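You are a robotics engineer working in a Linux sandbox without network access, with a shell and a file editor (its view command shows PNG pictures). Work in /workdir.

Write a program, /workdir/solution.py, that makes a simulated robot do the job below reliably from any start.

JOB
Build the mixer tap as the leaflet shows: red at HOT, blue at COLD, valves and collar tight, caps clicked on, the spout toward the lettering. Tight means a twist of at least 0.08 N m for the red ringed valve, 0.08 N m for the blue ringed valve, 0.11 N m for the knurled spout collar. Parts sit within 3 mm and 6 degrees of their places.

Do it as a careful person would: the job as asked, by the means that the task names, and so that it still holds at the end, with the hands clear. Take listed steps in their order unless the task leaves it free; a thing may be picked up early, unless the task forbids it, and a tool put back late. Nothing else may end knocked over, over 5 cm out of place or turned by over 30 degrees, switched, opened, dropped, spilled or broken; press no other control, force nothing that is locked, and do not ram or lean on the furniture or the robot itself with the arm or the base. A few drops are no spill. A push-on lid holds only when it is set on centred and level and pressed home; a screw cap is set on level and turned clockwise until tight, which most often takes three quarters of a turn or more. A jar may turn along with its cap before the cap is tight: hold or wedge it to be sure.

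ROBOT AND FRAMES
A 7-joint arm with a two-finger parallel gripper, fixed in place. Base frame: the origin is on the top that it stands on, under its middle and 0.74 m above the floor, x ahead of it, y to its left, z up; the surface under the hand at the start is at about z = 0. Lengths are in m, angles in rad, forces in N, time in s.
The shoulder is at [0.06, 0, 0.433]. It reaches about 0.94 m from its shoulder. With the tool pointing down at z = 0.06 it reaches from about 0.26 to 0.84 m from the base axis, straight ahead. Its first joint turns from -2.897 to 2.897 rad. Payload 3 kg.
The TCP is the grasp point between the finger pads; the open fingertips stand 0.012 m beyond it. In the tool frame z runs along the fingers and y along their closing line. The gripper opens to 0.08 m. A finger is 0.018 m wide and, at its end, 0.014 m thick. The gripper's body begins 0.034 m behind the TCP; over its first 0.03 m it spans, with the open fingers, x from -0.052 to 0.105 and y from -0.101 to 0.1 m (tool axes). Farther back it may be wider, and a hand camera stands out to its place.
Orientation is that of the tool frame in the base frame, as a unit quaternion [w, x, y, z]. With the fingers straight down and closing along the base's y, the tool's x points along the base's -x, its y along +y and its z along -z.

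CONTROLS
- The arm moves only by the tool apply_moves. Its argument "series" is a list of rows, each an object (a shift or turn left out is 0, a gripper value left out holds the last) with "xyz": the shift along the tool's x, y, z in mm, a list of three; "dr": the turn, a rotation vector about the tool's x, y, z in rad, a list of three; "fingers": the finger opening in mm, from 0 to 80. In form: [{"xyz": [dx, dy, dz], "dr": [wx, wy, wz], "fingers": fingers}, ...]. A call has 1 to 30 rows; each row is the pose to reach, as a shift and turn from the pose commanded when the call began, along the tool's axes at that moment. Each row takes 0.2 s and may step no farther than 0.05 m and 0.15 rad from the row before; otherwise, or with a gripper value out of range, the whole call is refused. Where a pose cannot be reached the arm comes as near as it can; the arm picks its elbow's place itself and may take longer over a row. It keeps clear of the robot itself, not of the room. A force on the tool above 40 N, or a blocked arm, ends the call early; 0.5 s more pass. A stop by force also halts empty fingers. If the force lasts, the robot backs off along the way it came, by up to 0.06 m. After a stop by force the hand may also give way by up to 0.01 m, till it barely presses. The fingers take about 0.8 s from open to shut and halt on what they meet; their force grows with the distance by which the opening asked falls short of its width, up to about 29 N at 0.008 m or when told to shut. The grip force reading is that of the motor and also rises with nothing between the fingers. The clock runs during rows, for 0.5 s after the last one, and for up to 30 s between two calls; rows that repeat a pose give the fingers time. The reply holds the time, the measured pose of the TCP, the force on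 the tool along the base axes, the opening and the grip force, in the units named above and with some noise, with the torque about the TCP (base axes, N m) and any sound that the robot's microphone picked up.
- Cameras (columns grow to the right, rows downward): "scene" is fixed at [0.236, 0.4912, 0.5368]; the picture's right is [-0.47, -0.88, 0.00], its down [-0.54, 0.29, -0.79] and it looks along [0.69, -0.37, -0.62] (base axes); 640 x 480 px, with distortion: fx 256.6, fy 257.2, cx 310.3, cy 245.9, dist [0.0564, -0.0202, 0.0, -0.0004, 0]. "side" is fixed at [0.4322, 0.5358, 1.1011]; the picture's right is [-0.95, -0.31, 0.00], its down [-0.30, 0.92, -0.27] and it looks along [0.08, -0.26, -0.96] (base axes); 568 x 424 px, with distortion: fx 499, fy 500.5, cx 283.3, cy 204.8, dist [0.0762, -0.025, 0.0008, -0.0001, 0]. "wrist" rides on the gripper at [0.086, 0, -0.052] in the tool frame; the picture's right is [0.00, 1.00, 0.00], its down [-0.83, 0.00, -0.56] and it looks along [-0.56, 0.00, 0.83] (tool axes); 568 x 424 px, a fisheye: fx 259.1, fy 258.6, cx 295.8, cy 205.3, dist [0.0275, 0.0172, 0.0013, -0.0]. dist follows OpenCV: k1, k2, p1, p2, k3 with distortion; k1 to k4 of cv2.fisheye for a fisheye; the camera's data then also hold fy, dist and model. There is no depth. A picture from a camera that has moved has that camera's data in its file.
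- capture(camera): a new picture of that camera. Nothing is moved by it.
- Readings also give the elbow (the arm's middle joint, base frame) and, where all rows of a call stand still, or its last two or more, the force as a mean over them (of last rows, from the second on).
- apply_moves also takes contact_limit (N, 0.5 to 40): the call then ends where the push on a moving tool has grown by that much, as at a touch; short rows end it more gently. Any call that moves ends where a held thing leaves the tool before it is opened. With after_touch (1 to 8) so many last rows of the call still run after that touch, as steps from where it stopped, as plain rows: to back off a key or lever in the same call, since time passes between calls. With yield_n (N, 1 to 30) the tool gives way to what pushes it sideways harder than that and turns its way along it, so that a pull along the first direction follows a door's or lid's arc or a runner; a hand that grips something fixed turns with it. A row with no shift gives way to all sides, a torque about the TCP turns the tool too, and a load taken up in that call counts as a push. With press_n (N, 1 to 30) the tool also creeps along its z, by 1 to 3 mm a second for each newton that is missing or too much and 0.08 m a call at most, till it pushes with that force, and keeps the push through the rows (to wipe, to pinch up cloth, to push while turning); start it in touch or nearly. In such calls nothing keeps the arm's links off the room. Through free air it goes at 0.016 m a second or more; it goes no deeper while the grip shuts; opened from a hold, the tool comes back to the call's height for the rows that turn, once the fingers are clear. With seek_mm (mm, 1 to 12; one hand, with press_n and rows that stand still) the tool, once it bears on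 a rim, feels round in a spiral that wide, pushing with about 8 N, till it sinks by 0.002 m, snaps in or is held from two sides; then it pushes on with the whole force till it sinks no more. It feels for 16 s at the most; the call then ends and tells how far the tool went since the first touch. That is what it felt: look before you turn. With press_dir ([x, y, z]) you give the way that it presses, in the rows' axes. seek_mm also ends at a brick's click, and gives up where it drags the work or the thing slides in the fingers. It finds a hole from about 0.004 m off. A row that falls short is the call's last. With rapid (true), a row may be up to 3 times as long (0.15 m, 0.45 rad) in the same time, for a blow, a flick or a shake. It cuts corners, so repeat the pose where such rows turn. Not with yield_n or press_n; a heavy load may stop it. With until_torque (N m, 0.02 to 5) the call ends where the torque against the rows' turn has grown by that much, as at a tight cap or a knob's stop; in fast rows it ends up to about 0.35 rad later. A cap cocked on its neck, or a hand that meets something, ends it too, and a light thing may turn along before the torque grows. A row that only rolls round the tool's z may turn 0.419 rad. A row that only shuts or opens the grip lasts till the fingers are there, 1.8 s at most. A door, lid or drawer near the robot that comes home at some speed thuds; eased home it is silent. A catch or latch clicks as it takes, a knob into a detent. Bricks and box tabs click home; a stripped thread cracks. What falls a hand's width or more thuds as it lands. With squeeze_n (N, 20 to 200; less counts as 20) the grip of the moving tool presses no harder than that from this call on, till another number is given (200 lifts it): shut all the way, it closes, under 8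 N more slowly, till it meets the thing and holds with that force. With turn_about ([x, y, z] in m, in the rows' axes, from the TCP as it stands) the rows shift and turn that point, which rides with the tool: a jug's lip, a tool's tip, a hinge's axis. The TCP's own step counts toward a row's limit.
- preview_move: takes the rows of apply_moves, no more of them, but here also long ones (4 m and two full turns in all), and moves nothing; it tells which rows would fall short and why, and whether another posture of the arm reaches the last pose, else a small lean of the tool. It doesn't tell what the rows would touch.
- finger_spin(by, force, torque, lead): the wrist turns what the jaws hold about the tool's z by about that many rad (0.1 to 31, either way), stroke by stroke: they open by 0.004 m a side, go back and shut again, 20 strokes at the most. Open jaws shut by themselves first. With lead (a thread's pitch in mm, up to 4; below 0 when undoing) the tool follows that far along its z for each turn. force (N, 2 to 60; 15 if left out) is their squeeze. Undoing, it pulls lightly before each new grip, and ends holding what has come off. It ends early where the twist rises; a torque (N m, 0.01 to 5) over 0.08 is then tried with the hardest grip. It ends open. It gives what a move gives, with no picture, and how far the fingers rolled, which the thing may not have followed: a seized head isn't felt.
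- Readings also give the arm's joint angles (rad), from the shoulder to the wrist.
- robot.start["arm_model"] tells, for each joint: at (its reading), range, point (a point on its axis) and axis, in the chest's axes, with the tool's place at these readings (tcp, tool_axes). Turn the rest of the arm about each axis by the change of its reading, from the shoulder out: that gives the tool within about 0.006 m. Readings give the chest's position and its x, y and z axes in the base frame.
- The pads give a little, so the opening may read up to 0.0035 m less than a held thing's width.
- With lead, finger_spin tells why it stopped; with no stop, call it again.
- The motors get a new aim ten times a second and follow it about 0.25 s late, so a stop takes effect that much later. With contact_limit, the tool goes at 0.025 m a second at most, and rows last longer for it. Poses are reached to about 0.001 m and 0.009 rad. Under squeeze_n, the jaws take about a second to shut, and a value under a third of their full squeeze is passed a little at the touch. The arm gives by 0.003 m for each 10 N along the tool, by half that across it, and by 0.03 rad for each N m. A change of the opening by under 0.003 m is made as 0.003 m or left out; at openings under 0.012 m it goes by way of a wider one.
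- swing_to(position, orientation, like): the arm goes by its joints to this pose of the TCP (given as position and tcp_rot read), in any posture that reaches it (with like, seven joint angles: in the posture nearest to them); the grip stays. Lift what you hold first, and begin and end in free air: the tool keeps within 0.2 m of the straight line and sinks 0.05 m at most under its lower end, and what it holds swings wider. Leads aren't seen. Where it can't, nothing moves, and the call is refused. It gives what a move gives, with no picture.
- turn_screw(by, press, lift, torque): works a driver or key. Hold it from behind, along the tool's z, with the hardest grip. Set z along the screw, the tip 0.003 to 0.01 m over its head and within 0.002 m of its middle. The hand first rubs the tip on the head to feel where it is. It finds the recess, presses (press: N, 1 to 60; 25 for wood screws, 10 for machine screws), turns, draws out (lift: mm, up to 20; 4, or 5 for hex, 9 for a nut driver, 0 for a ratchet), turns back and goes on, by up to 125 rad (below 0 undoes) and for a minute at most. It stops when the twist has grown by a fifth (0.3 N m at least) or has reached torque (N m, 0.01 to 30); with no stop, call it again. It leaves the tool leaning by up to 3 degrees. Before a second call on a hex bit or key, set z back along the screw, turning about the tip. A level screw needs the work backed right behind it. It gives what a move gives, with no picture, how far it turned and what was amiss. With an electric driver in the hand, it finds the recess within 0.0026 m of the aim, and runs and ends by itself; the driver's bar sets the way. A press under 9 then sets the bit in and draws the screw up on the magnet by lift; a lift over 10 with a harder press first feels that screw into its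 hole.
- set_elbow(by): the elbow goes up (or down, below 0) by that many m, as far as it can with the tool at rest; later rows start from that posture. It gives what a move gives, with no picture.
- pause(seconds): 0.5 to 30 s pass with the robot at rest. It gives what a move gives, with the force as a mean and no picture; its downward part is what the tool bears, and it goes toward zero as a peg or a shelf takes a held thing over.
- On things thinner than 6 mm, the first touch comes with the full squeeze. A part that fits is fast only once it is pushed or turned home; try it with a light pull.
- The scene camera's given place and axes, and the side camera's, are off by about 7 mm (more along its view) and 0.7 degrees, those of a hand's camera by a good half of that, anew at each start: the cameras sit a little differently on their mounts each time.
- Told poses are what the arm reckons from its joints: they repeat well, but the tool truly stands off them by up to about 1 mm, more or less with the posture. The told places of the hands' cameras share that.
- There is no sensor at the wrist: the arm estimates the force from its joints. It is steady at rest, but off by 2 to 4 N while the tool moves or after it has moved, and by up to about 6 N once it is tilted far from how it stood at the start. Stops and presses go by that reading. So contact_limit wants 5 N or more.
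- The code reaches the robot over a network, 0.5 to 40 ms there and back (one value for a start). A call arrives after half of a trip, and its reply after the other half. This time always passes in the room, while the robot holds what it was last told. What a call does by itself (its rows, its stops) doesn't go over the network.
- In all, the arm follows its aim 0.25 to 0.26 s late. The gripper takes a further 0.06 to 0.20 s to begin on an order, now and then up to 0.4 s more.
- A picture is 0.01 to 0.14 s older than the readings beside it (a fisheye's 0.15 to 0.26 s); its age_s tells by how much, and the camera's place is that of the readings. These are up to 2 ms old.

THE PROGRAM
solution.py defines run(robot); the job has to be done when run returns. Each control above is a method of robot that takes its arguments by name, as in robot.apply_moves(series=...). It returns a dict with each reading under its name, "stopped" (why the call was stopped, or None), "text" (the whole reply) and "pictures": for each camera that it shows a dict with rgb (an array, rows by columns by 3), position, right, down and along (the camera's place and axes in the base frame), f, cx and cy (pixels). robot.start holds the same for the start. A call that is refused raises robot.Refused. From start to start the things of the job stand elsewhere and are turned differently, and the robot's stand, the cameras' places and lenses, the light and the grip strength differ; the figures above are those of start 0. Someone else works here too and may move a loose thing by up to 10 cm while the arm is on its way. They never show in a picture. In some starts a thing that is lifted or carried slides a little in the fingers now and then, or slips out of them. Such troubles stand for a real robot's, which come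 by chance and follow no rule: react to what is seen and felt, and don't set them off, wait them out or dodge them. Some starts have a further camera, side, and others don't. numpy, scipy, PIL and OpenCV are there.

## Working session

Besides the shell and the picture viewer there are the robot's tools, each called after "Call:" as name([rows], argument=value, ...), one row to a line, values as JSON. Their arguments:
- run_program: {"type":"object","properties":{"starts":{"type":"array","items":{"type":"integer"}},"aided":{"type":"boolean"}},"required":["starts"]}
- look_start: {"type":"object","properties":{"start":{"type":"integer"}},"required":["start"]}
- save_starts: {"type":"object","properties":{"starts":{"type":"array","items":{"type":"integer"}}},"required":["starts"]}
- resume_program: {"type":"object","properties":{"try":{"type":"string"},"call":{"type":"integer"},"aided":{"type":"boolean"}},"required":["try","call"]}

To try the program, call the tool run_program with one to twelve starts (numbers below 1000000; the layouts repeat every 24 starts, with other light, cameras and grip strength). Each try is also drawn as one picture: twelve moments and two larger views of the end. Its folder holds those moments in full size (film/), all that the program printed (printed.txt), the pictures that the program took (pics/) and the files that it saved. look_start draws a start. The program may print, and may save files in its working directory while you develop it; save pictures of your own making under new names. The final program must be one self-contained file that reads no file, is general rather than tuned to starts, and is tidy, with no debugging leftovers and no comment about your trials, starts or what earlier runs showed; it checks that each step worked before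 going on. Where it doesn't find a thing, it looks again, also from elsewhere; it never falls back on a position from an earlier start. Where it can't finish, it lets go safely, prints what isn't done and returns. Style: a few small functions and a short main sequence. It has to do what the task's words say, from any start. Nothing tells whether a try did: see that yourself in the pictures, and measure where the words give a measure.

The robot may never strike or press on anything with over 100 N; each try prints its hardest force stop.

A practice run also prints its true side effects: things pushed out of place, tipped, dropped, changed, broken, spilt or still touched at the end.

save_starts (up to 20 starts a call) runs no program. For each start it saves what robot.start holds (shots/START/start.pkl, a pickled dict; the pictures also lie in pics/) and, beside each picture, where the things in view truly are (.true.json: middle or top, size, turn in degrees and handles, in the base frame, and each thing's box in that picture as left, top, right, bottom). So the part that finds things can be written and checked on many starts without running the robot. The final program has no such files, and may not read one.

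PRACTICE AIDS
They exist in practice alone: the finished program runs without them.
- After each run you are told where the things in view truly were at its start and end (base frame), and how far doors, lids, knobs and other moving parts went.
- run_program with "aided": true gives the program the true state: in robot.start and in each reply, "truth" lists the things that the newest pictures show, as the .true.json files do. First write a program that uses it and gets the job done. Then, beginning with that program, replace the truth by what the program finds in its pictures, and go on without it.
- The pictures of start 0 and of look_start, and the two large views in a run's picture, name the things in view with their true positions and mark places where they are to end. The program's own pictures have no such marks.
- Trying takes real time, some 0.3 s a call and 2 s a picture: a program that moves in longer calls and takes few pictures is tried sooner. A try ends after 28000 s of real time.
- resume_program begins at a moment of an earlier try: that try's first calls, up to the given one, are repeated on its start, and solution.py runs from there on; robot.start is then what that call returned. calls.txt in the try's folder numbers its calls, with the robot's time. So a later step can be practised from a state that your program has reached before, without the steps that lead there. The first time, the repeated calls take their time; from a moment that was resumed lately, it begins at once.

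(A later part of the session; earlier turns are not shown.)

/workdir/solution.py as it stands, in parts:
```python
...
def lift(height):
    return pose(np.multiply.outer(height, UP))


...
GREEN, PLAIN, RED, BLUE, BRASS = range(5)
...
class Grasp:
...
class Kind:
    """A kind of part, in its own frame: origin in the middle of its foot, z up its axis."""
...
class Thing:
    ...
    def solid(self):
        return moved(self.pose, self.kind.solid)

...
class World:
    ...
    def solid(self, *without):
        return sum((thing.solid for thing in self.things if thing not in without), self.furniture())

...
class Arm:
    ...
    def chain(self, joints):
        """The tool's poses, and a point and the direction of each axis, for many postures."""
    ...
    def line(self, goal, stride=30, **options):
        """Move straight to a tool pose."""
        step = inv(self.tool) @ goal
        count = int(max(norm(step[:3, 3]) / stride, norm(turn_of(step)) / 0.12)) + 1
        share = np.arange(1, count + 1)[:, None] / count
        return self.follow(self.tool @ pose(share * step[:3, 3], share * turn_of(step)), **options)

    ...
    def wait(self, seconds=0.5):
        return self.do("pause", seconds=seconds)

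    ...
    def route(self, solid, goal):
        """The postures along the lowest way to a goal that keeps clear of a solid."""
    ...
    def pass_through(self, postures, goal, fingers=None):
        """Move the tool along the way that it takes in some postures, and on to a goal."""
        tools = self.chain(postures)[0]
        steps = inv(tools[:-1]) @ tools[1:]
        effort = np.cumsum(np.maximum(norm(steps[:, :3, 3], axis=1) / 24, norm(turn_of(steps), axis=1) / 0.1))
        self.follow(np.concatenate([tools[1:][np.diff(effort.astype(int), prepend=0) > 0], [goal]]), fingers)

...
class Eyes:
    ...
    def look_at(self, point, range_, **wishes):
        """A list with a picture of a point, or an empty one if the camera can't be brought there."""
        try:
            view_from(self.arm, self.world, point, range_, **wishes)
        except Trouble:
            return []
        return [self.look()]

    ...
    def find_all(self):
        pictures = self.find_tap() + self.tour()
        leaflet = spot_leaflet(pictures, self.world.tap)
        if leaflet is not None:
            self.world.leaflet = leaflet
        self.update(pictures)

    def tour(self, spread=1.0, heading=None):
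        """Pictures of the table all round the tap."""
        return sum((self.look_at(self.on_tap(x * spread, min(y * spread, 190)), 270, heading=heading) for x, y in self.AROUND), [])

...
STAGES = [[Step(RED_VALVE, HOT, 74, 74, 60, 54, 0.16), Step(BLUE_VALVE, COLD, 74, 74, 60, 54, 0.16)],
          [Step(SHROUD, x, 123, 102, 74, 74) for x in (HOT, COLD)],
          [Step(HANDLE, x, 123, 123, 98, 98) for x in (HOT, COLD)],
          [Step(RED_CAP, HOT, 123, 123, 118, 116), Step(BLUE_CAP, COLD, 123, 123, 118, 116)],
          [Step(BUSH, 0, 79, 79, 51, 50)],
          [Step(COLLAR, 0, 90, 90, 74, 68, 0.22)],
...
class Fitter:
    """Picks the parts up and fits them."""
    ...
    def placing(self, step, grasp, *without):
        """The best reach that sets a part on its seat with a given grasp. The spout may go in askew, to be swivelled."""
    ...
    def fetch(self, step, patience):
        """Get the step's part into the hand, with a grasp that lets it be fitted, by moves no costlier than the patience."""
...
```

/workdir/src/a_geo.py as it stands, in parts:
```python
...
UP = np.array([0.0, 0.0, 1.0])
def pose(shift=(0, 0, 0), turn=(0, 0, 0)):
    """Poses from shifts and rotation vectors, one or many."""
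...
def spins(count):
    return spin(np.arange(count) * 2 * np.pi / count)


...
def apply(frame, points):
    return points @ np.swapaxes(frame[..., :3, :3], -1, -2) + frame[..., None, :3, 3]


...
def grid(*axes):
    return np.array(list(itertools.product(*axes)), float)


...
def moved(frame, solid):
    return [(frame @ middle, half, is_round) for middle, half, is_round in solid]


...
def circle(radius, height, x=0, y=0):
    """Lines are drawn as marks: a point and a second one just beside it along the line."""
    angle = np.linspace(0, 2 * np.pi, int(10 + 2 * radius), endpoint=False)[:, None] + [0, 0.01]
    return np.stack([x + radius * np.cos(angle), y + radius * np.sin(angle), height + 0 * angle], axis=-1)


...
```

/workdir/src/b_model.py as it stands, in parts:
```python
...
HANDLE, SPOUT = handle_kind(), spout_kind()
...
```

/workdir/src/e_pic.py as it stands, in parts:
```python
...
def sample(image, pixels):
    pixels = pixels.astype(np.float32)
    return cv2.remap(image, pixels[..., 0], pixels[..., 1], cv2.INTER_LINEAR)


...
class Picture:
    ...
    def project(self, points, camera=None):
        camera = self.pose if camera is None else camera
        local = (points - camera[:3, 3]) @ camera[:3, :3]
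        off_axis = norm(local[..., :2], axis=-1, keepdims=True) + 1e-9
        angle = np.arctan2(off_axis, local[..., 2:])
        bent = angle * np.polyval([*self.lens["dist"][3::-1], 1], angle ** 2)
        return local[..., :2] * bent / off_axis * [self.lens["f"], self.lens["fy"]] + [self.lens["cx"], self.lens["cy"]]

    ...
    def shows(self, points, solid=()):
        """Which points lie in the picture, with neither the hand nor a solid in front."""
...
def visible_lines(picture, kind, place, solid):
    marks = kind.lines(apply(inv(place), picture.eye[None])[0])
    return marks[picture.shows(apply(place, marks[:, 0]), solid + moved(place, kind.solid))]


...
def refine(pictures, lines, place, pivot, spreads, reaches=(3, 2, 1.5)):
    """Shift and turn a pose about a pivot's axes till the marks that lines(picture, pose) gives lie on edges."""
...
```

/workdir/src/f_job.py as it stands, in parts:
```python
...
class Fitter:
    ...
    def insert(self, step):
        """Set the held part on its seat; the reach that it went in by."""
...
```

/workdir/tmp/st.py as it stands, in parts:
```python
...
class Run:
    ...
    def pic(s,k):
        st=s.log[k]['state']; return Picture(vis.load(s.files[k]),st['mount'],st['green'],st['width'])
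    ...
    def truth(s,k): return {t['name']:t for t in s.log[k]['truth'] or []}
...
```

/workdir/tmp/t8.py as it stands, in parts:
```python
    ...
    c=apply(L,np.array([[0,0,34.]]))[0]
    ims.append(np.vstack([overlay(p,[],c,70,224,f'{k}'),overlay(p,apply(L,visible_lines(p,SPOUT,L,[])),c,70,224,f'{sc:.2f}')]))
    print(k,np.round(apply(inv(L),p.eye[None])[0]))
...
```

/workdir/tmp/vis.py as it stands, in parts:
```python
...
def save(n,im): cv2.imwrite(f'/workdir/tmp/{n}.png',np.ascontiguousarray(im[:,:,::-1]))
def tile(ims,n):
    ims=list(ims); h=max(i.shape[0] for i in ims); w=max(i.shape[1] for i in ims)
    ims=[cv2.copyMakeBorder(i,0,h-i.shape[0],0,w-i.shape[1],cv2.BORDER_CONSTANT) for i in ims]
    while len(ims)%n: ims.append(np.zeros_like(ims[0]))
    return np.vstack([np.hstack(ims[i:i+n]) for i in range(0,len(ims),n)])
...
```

```bash
cd /workdir; cat tmp/v1.py tmp/v4.py tmp/t19.py tmp/vt.py tmp/tr.py tmp/calls.py; ls runs/042_start85 runs/042_start85/film
```

```text
from st import *
R=Run(sys.argv[1]); ims=[]
for k in map(int,sys.argv[2:]):
    F=R.fitter(k); p=R.pic(k); im=p.lens['rgb'].copy()
    for t in F.world.things+([F.arm.held] if F.arm.held else []):
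        if t.kind is SPOUT or 1:
            m=apply(t.pose,visible_lines(p,t.kind,t.pose,[]))
            if len(m):
              for u,v in p.project(m[:,0])[::2]: cv2.circle(im,(int(u*8),int(v*8)),4,(0,255,255),-1,cv2.LINE_AA,3)
    cv2.putText(im,str(k),(3,14),0,.5,(255,255,0),1); ims.append(im)
vis.save('a',vis.tile(ims,2))
"""v4.py RUN:K ...: held spout, flange crop with pose believed after the picture"""
from st import *
ims=[]
for spec in sys.argv[1:]:
    run,k=spec.split(':'); k=int(k); R=Run(run); p=R.pic(k); pl=R.log[k]['state']['tool']@inv(R.log[k+1]['state']['grasp'])
    c=apply(pl,np.array([[0,0,45.]]))[0]
    im=p.lens['rgb']; u,v=np.round(p.project(c)).astype(int); S=5
    cr=cv2.resize(im[v-22:v+26,u-20:u+20],None,fx=S,fy=S,interpolation=cv2.INTER_CUBIC)
    for a,b in p.project(apply(pl,visible_lines(p,SPOUT,pl,[]))[:,0])[::2]: cv2.circle(cr,(int(((a-u+20.5)*S-.5)*8),int(((b-v+22.5)*S-.5)*8)),7,(0,255,255),-1,cv2.LINE_AA,3)
    cv2.putText(cr,spec[-5:],(3,14),0,.45,(255,255,0),1); ims.append(cr)
vis.save('a',vis.tile(ims,6))
from st import *
def true_spout(t):
    return t
for run in sys.argv[1:]:
    R=Run(run)
    for k,l in enumerate(R.log):
        if l['state'] and l['state']['held']=='spout' and k+1<len(R.log):
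            t=R.truth(k).get('swan neck spout'); st=l['state']; nx=R.log[k+1]['state']
            if not t: continue
            c=np.array(t['centre'])*1000
            e=lambda g: np.round((inv(st['tool'])@np.append(apply(st['tool']@inv(g),np.array([[54.25,0,102]]))[0],1))[:3]-(inv(st['tool'])@np.append(c,1))[:3],1)
            print(run[-2:],k,l['tag'][1],'tilt',t['tilt'],'err before',e(st['grasp']),'after',e(nx['grasp']))
import sys,time,types,pickle
sys.path.insert(0,'/workdir/tmp')
import data,vis,lay
def load_src(*names):
    exec(''.join(open(f'/workdir/src/{n}.py').read() for n in names),globals())
load_src('a_geo','b_model','c_arm','d_plan','e_pic')
NAMES={'red ringed valve':RED_VALVE,'blue ringed valve':BLUE_VALVE,'valve shroud':SHROUD,'cross handle':HANDLE,'red handle cap':RED_CAP,'blue handle cap':BLUE_CAP,'spout bush':BUSH,'knurled spout collar':COLLAR,'swan neck spout':SPOUT}
def true_tap(s):
    c,R,yaw,T=lay.layout(s%24); return pose(np.round(c*100)*10,np.round(yaw/(np.pi/4))*np.pi/4*UP)
def overlay(pic,marks,c,size=80,px=240,text=''):
    f=dict(pic.lens); f['position']=pic.eye/1000; f['right'],f['down'],f['along']=pic.pose[:3,:3].T
    al=c-pic.eye; al/=norm(al); ex=np.cross(al,UP); ex=ex/norm(ex) if norm(ex)>.2 else f['right']; ey=np.cross(al,ex)
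    im=vis.warp(f,c/1000,ex,ey,size/1000*1.0001,size/1000*1.0001,size/px/1000).copy()
    if len(marks):
      d=marks[:,0]-pic.eye; q=pic.eye+d*((c-pic.eye)@al/(d@al))[:,None]-c
      for u,v in zip(q@ex,q@ey): cv2.circle(im,(int((u/size*px+px/2-.5)*8),int((v/size*px+px/2-.5)*8)),5,(0,255,255),-1,cv2.LINE_AA,3)
    cv2.putText(im,text,(3,14),0,.45,(255,255,0),1,cv2.LINE_AA); return im
"""tr.py RUN NAME: truth of a thing over the captures (changes only)"""
from st import *
R=Run(sys.argv[1]); last={}
for k,l in enumerate(R.log):
    for i,t in enumerate([t for t in l['truth'] or [] if sys.argv[2] in t['name']]):
        c=np.round(np.array(t['centre'])*1000); key=t['name']
        if not any(norm(c-o[0])<3 and abs(t['tilt']-o[1])<4 for o in last.get(key,[])[-2:]):
            print(k,t['name'],c,'tilt',t['tilt'],'yaw',t['yaw']); last.setdefault(key,[]).append((c,t['tilt']))
import sys,pickle,glob,numpy as np
d=sorted(glob.glob(f'/workdir/runs/*{sys.argv[1]}'))[-1]; a,b=int(sys.argv[2]),int(sys.argv[3])
for c in pickle.load(open(d+'/calls.pkl','rb')):
    if a<=c[0]<=b: print(c[0],c[1][:6],c[2] or '',c[3],c[4],np.round(c[5]).astype(int),round(c[6]*1000,1),(c[7] or '')[8:60],c[8] or '',np.round(c[9],1) if len(sys.argv)>4 else '',c[10].replace('follow<',''))
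runs/042_start85:
calls.pkl
calls.txt
film
film.png
log.pkl
log.txt
pics
printed.txt
solution.py
start.pkl

runs/042_start85/film:
00_0s.png
01_25s.png
02_49s.png
03_92s.png
04_186s.png
05_252s.png
06_298s.png
07_435s.png
08_537s.png
09_665s.png
10_867s.png
11_964s.png
```

```bash
cd /workdir; python3 tmp/v1.py 042_start85 80 81 82 83 84 86; cat runs/042_start85/pics/*000_wrist*.json | head -c 600; ls runs/042_start85/pics | head -3; ls runs/042_start85/pics | tail -3
```

```text
{"position": [0.3945, -0.0667, 0.4184], "right": [-0.0004, 1.0, -0.0008], "down": [0.8263, 0.0008, 0.5633], "along": [0.5633, -0.0004, -0.8263], "f": 259.1, "cx": 295.8, "cy": 205.3, "fy": 258.6, "dist": [0.0275, 0.0172, 0.0013, -0.0], "model": "fisheye", "age_s": 0.202}000_scene.json
000_scene.png
000_side.json
613_wrist.png
623_scene.json
623_scene.png
```

View /workdir/tmp/a.png

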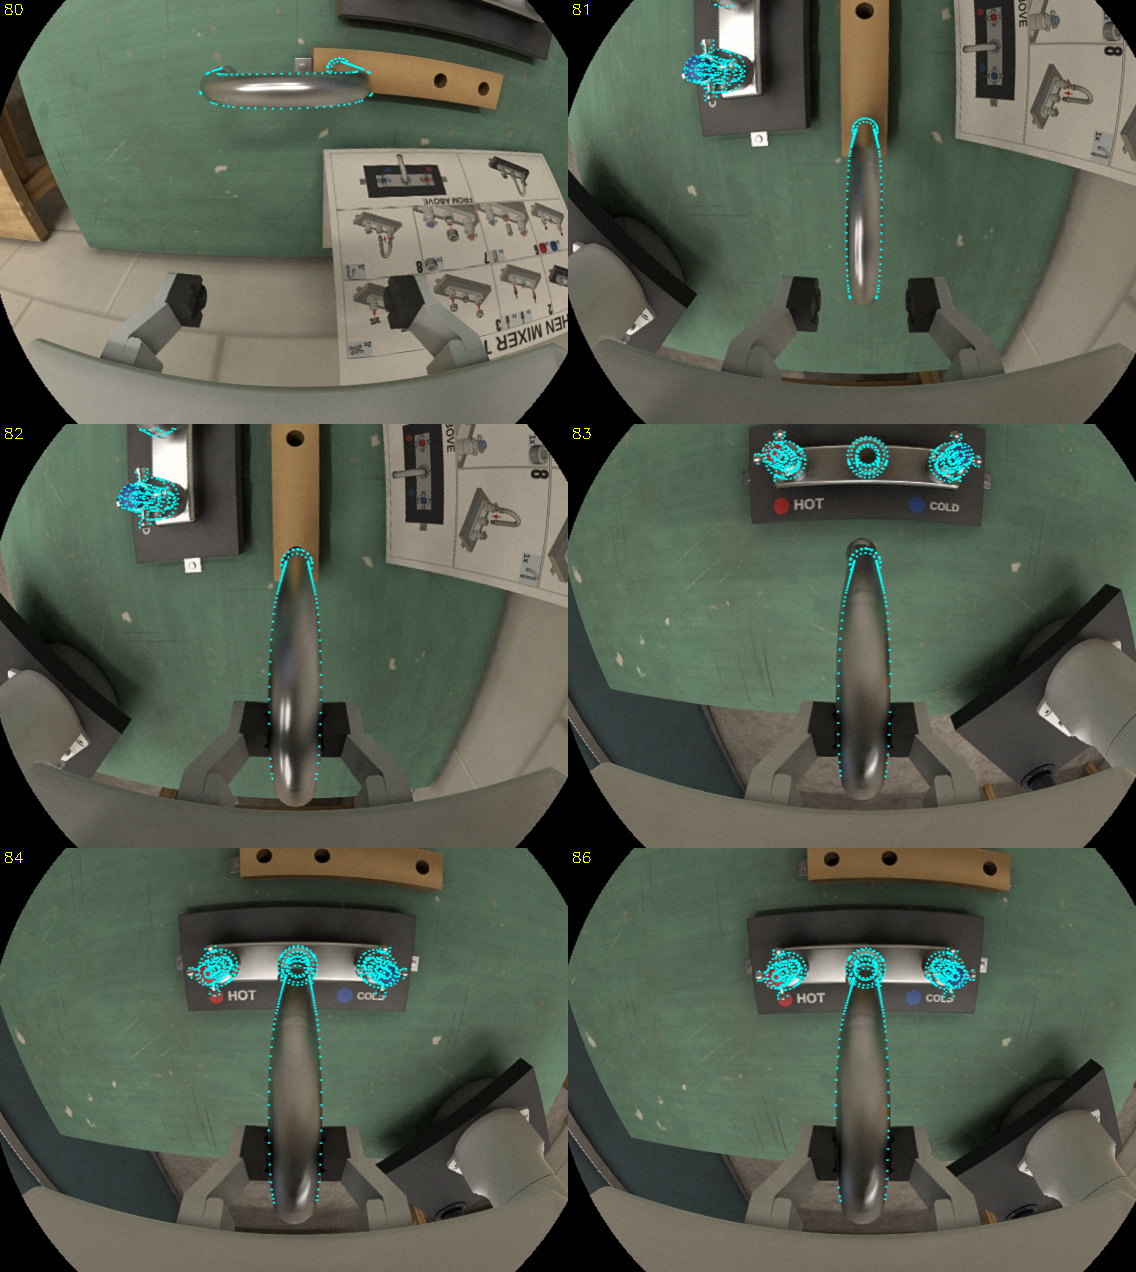

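```bash
cd /workdir; python3 - <<'E'
import sys; sys.path.insert(0,'tmp')
from st import *
import glob
specs=[]
for d in sorted(glob.glob('runs/042_*')+glob.glob('runs/027_*')):
    R=Run(d.split('/')[-1])
    for k,l in enumerate(R.log[:-1]):
        if l['state'] and l['state']['held']=='spout' and l['tag'][1] in('in_hand_beside',): specs.append(f"{d.split('/')[-1]}:{k}")
print(' '.join(specs))
open('tmp/spout_specs.txt','w').write(' '.join(specs))
E
python3 tmp/v4.py $(cat tmp/spout_specs.txt | cut -d' ' -f1-30)
```

```text
027_start72:107 027_start73:94 027_start74:94 027_start75:100 027_start77:99 027_start78:95 027_start79:89 027_start79:91 027_start79:93 027_start79:95 027_start79:97 027_start79:99 027_start79:104 027_start79:106 027_start80:97 027_start82:97 027_start83:88 042_start84:91 042_start84:93 042_start85:83 042_start85:85 042_start85:87 042_start85:89 042_start85:91 042_start85:93 042_start85:95 042_start85:97 042_start85:99 042_start85:101 042_start85:103 042_start85:105 042_start85:107 042_start86:88 042_start86:90 042_start87:82 042_start89:85 042_start89:87 042_start90:109 042_start90:111 042_start91:90 042_start91:92 042_start92:88 042_start93:100 042_start94:91
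```

View /workdir/tmp/a.png

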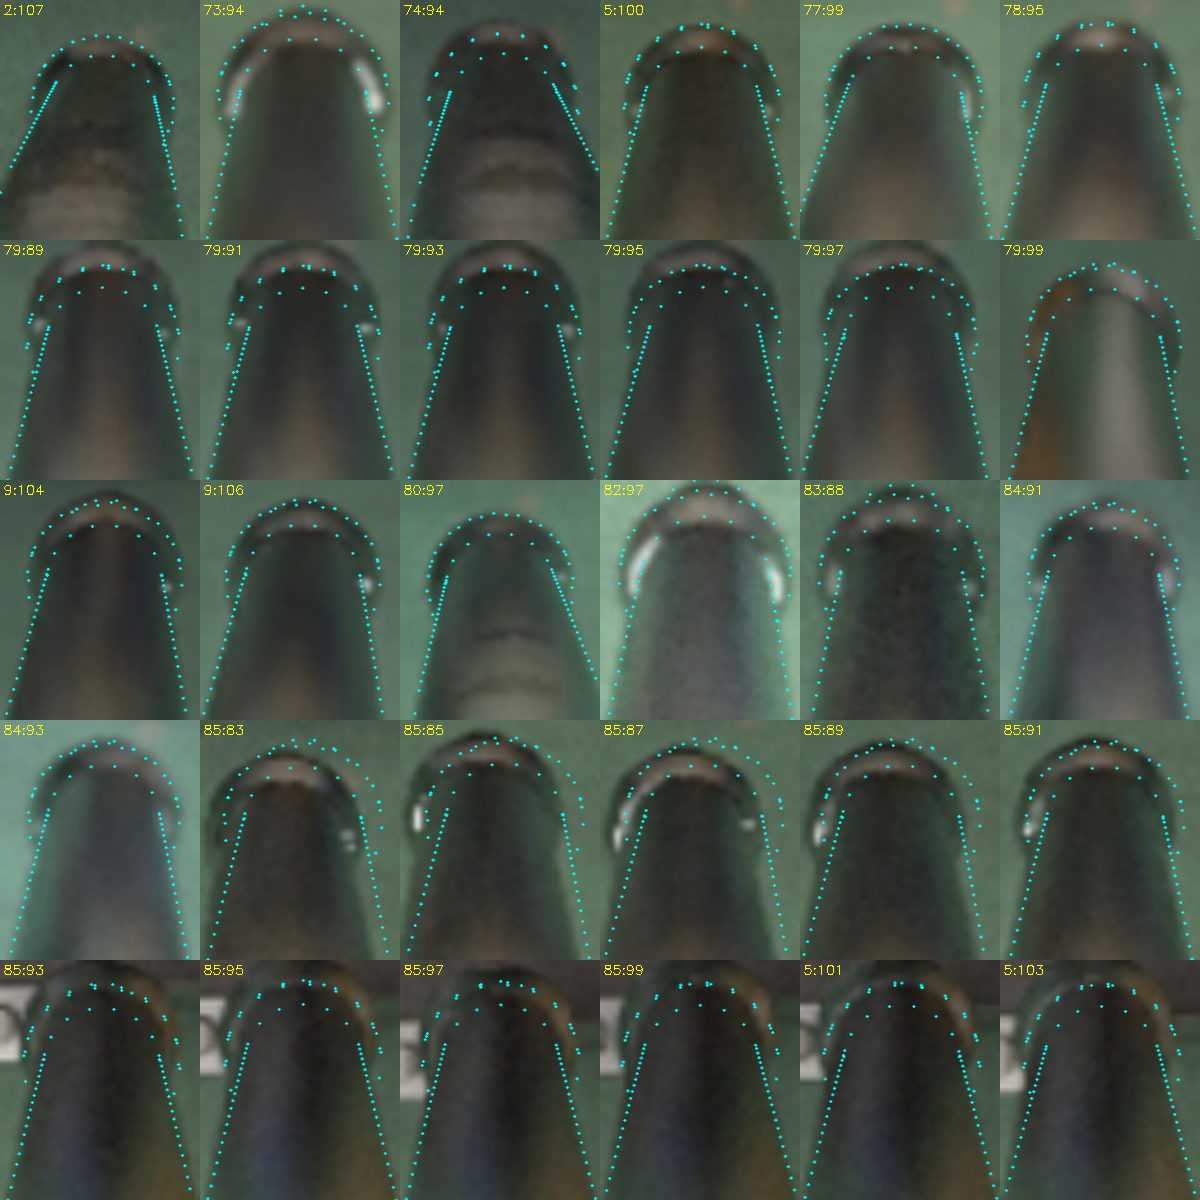

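```bash
cd /workdir; cat > tmp/t21.py <<'E'
from st import *
def spot_flange(picture, tool, grasp):
    place = tool @ inv(grasp)
    rim = circle(1, 0)[:, 0]
    ang = np.linspace(0,2*np.pi,48,endpoint=False); rim=np.column_stack([np.cos(ang),np.sin(ang),0*ang])
    arm = apply(inv(grasp), 35 * UP[None])[0]
    best=(-9,None)
    tone=np.log(picture.tone+15)
    for tilt in np.arange(-0.14,0.141,0.02):
        base = tool @ pose(turn=(0,tilt,0)) @ inv(grasp)
        seen = picture.shows(apply(base, 13.5*rim+36.5*UP), moved(base, SPOUT.solid))
        turns = grid(np.arange(-0.03,0.0301,0.002), tilt+np.arange(-0.01,0.01,0.002), [0])
        places = tool @ pose(turn=turns) @ inv(grasp)
        c = [sample(tone, picture.project(apply(places, r*rim[seen]+35*UP))) for r in (12.5,14.5,16.5,18.5)]
        d=lambda a,b: np.minimum(norm(a-b,axis=-1),0.3).mean(1)
        sc = d(c[0],c[1])-d(c[1],c[2])-0.5*d(c[1],c[3]) - 0.1*abs(turns[:,1])
        best=max(best,(sc.max(),places[sc.argmax()]),key=lambda o:o[0])
    return inv(best[1])@tool,best[0]
ims=[]
for spec in open('/workdir/tmp/spout_specs.txt').read().split()[int(sys.argv[1]):int(sys.argv[2])]:
    run,k=spec.split(':'); k=int(k); R=Run(run); p=R.pic(k); st=R.log[k]['state']
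    t=time.time(); g,sc=spot_flange(p,st['tool'],st['grasp']); pl=st['tool']@inv(g)
    tr=R.truth(k).get('swan neck spout')
    print(spec,round(sc,2),np.round((inv(g)-inv(R.log[k+1]['state']['grasp']))[:3,3],1),round(time.time()-t,2))
    c=apply(pl,np.array([[0,0,45.]]))[0]
    im=p.lens['rgb']; u,v=np.round(p.project(c)).astype(int); S=5
    cr=cv2.resize(im[v-24:v+16,u-20:u+20],None,fx=S,fy=S,interpolation=cv2.INTER_CUBIC)
    for a,b in p.project(apply(pl,visible_lines(p,SPOUT,pl,[]))[:,0])[::2]: cv2.circle(cr,(int(((a-u+20.5)*S-.5)*8),int(((b-v+24.5)*S-.5)*8)),7,(0,255,255),-1,cv2.LINE_AA,3)
    cv2.putText(cr,spec[-6:]+f' {sc:.2f}',(3,190),0,.45,(255,255,0),1); ims.append(cr)
vis.save('a',vis.tile(ims,7))
E
python3 tmp/t21.py 0 44 | paste - - 
```

```text
027_start72:107 0.16 [ 0.5 -0.2  0.3] 0.06	027_start73:94 0.17 [ 2.4  0.  -0.5] 0.06
027_start74:94 0.18 [ 3.9 -0.6  0.1] 0.05	027_start75:100 0.2 [ 0.7 -0.1  0.3] 0.06
027_start77:99 0.2 [ 1.2  0.1 -0.1] 0.05	027_start78:95 0.17 [ 1.8 -0.1  0.6] 0.06
027_start79:89 0.18 [ 6.5 -0.4 -0.6] 0.06	027_start79:91 0.21 [ 6.7 -0.4 -0.6] 0.06
027_start79:93 0.2 [ 6.9 -0.2 -0.5] 0.06	027_start79:95 0.22 [ 6.4 -0.6 -0.5] 0.06
027_start79:97 0.21 [ 6.7 -0.7 -0.5] 0.06	027_start79:99 0.16 [ 1.2 -0.2 -0.1] 0.06
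027_start79:104 0.2 [ 2.9  0.2 -0.5] 0.06	027_start79:106 0.22 [ 1.6 -0.1 -0.3] 0.06
027_start80:97 0.21 [ 1.  0. -0.] 0.05	027_start82:97 0.18 [ 3.3  0.1 -0.6] 0.05
027_start83:88 0.13 [ 2.9 -0.2 -0.5] 0.06	042_start84:91 0.11 [ 2.3 -0.6 -0.3] 0.05
042_start84:93 0.17 [ 2.4 -0.3 -0.3] 0.05	042_start85:83 0.15 [-1.2 -4.6  0.4] 0.06
042_start85:85 0.18 [ 3.5 -4.4  0.1] 0.06	042_start85:87 0.19 [ 0.1 -3.8  0.1] 0.06
042_start85:89 0.2 [ 1.6 -2.8 -0. ] 0.06	042_start85:91 0.18 [ 2.7 -1.5 -0.1] 0.06
042_start85:93 0.1 [ 7.8 -0.8 -0.3] 0.06	042_start85:95 0.1 [ 7.5 -0.5 -0.4] 0.06
042_start85:97 0.09 [ 5.3 -0.3 -0.3] 0.06	042_start85:99 0.11 [ 8.2 -0.8 -0.4] 0.06
042_start85:101 0.08 [ 7.4 -1.5 -0.4] 0.05	042_start85:103 0.11 [ 8.4 -1.6 -0.5] 0.05
042_start85:105 0.09 [ 8.4 -1.4 -0.6] 0.06	042_start85:107 0.11 [21.7  0.5 -1.8] 0.05
042_start86:88 0.15 [ 2.2 -0.5 -0.4] 0.06	042_start86:90 0.18 [ 3.2  0.1 -0.7] 0.06
042_start87:82 0.18 [ 0.8  1.8 -0.2] 0.05	042_start89:85 0.14 [ 2.9  0.4 -0.6] 0.06
042_start89:87 0.16 [ 3.7  0.2 -0.7] 0.06	042_start90:109 0.06 [0.6 0.2 0.1] 0.05
042_start90:111 0.21 [ 1.2 -0.3  0.1] 0.06	042_start91:90 0.07 [ 0.6 -0.3 -0.2] 0.05
042_start91:92 0.19 [ 1.4  0.2 -0.1] 0.05	042_start92:88 0.21 [ 1.1 -0.4 -0.1] 0.05
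042_start93:100 0.19 [-0.4  2.9 -0.1] 0.05	042_start94:91 0.17 [ 0.8 -0.1 -0.5] 0.06
```

View /workdir/tmp/a.png

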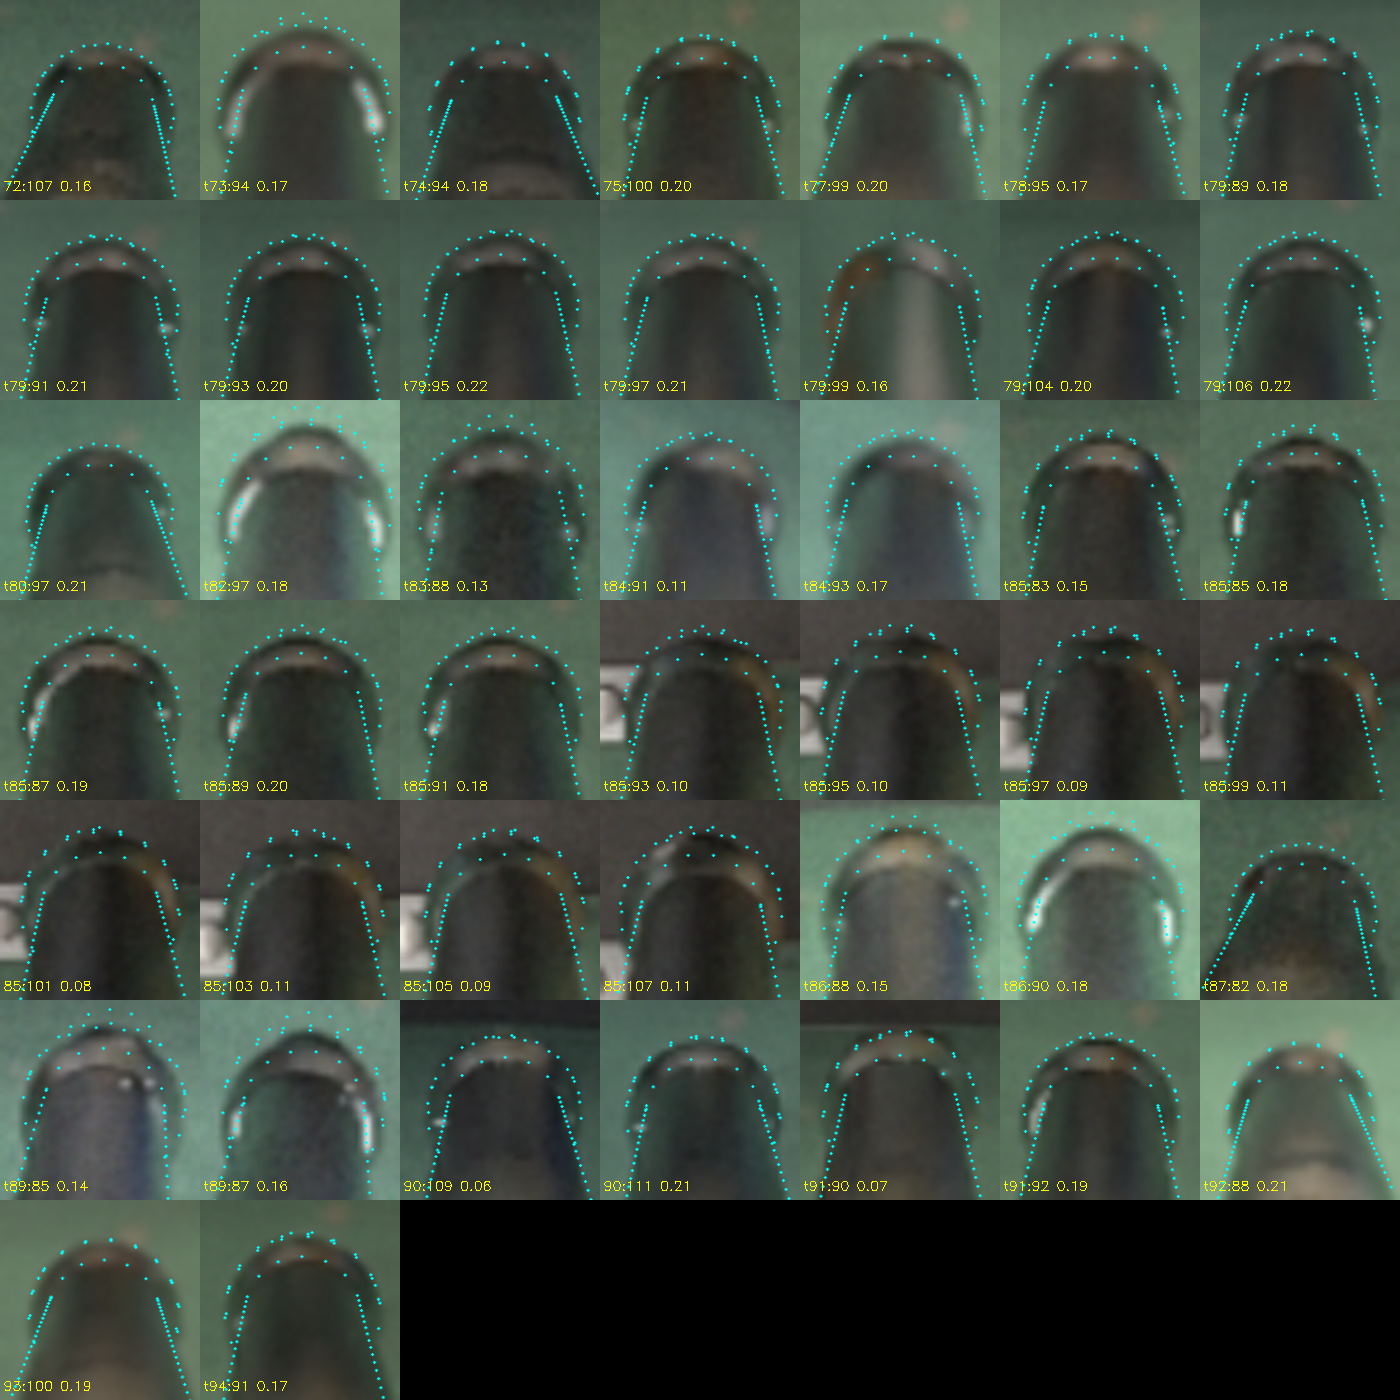

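```bash
cd /workdir; python3 - <<'E'
s=open('tmp/t21.py').read()
a=s.index('def spot_flange'); b=s.index('ims=[]')
s=s[:a]+'''def spot_flange(picture, tool, grasp):
    rim, tone = circle(1, 0)[:, 0] if 0 else apply(spins(48), np.array([[1.0, 0, 0]]))[:, 0], np.log(picture.tone + 15)
    place = tool @ inv(grasp)
    rim = rim[picture.shows(apply(place, 13.5 * rim + 36.5 * UP), moved(place, SPOUT.solid))]
    turns = grid(np.arange(-0.03, 0.0301, 0.002), np.arange(-0.15, 0.15, 0.002), [0])
    places = tool @ pose(turn=turns) @ inv(grasp)
    bands = np.array([sample(tone, picture.project(apply(places, radius * rim + 35 * UP))) for radius in (12, 14, 16, 18)])
    steps = np.minimum(norm(bands - bands[1], axis=-1), 0.3).mean(-1)
    scores = steps[0] - steps[2] - steps[3] / 2 - 0.1 * abs(turns[:, 1])
    place = places[scores.argmax()]
    marks = np.vstack([circle(13.5, 35), circle(10, 0), circle(10,36)])
    if len(sys.argv)<4: place = refine([picture], lambda view, at: marks[view.shows(apply(at, marks[:, 0]), moved(at, SPOUT.solid))], place, tool, [0, 0, 0, 0.005, 0.005, 0], (1.5, 1.5))
    return inv(place) @ tool, scores.max()
'''+s[b:]
open('tmp/t21.py','w').write(s)
E
python3 tmp/t21.py 0 44 | paste - - 
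```

```text
027_start72:107 0.1 [ 0.3 -0.   0.3] 0.07	027_start73:94 0.16 [ 3.1 -0.4 -0.6] 0.06
027_start74:94 0.15 [ 3.4 -0.5  0. ] 0.05	027_start75:100 0.16 [ 0.4 -0.1  0.3] 0.06
027_start77:99 0.14 [ 1.2 -0.2 -0.1] 0.06	027_start78:95 0.11 [2.  0.6 0.5] 0.05
027_start79:89 0.13 [ 6.5 -0.  -0.6] 0.05	027_start79:91 0.16 [ 6.8 -0.6 -0.6] 0.06
027_start79:93 0.16 [ 6.5 -0.2 -0.5] 0.06	027_start79:95 0.16 [ 6.2 -0.5 -0.5] 0.06
027_start79:97 0.16 [ 6.4 -0.7 -0.5] 0.05	027_start79:99 0.1 [ 0.6 -0.2 -0.1] 0.06
027_start79:104 0.16 [ 2.9  0.2 -0.5] 0.05	027_start79:106 0.18 [ 2.5 -0.3 -0.3] 0.06
027_start80:97 0.17 [ 1.3 -0.2 -0. ] 0.06	027_start82:97 0.18 [ 4.2  0.4 -0.8] 0.06
027_start83:88 0.12 [ 3.1 -0.7 -0.6] 0.06	042_start84:91 0.09 [ 3.1 -0.8 -0.3] 0.06
042_start84:93 0.13 [ 2.6 -0.6 -0.3] 0.06	042_start85:83 0.13 [-0.8 -5.1  0.4] 0.05
042_start85:85 0.14 [ 3.8 -3.5  0.1] 0.06	042_start85:87 0.14 [-0.3 -3.4  0.2] 0.06
042_start85:89 0.17 [ 2.3 -2.5 -0.1] 0.06	042_start85:91 0.15 [ 3.9 -1.  -0.2] 0.06
042_start85:93 0.07 [ 7.7  0.  -0.3] 0.06	042_start85:95 0.08 [ 7.6 -1.3 -0.4] 0.06
042_start85:97 0.06 [ 5.  -0.1 -0.3] 0.06	042_start85:99 0.1 [ 8.3 -0.9 -0.4] 0.06
042_start85:101 0.06 [ 7.6 -1.  -0.4] 0.06	042_start85:103 0.1 [ 8.1 -1.8 -0.4] 0.06
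042_start85:105 0.08 [ 8.3 -2.3 -0.6] 0.05	042_start85:107 0.1 [22.6  0.4 -1.9] 0.05
042_start86:88 0.12 [ 2.9 -1.  -0.5] 0.07	042_start86:90 0.18 [ 3.6 -0.5 -0.8] 0.06
042_start87:82 0.14 [-0.1  1.8 -0.3] 0.06	042_start89:85 0.13 [ 3.3  0.3 -0.6] 0.05
042_start89:87 0.16 [ 4.2 -0.1 -0.8] 0.06	042_start90:109 0.03 [-19.4  -3.3  -0.5] 0.05
042_start90:111 0.14 [ 0.9 -0.   0.1] 0.06	042_start91:90 0.05 [-4.9 -0.5 -0.2] 0.05
042_start91:92 0.14 [ 1.   0.3 -0.1] 0.07	042_start92:88 0.16 [ 0.6  0.1 -0.2] 0.05
042_start93:100 0.13 [-0.9  3.1 -0.2] 0.06	042_start94:91 0.12 [ 0.5 -0.  -0.5] 0.06
```

View /workdir/tmp/a.png

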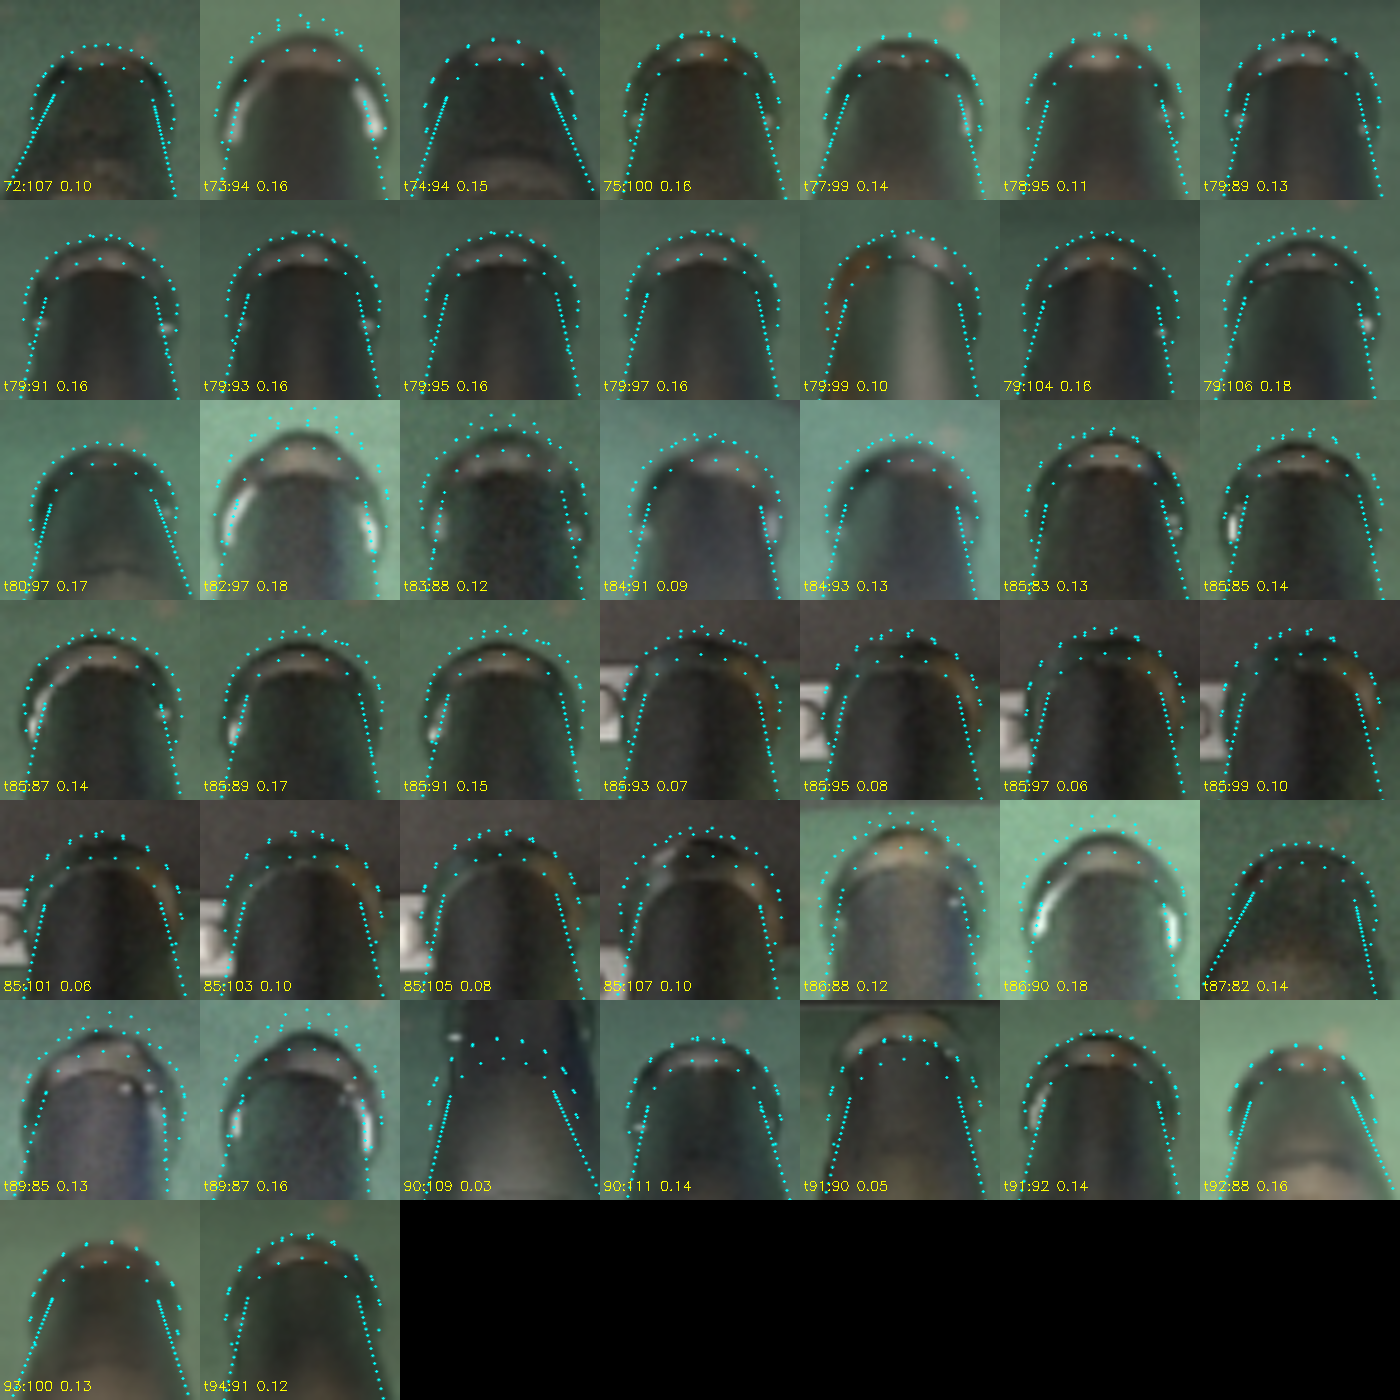

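```bash
cd /workdir; cat > tmp/c4_tail.py <<'E'

def run(robot):
    F=Fitter(robot); a,w,E=F.arm,F.world,F.eyes
    E.find_all(); step=STAGES[-1][0]
    rng=np.random.default_rng(int(abs(a.zero).sum()*1e5))
    F.fetch(step,12)
    reach=F.placing(step,Grasp(a.grasp,a.width+1.5))
    path=a.route(w.solid(),reach.hover); f=rng.choice([0.05,0.3,0.55,0.8,0.97]); n=max(int(f*len(path)),2)
    a.pass_through(path[:n],a.chain(path[n-1:n])[0][0])
    a.held=None
    v=rng.normal(size=3)*[8,8,3]
    robot.apply_moves(series=[{'xyz':(v*k).tolist(),'fingers':60} for k in (1,2,3)]); a.wait(2)
    a.line(lift(40)@a.tool)
    E.tour()
    T=[t for t in robot.capture(camera='scene')['truth'] if 'swan' in t['name']]
    print('drop',f,[(t['centre'],t['tilt'],t['foot_top_z']) for t in T])
    if T:
        c=np.array(T[0]['centre'])*1000; eyes=[]
        w.things.append(Thing(Kind('x',[(0.1,0,None),(110,0,PLAIN),(110,1000*T[0]['foot_top_z'][1],PLAIN)],[]),pose(c*[1,1,0])))
        for _ in range(3): eyes+=[p.eye for p in E.look_at(c,170,avoid=eyes,slant=0.35)]
E
cat src/{a_geo,b_model,c_arm,d_plan,e_pic,e_see,e_eyes,f_job}.py tmp/c4_tail.py src/x_rec.py > solution.py; python3 -m py_compile solution.py
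```

```text
(no output)
```

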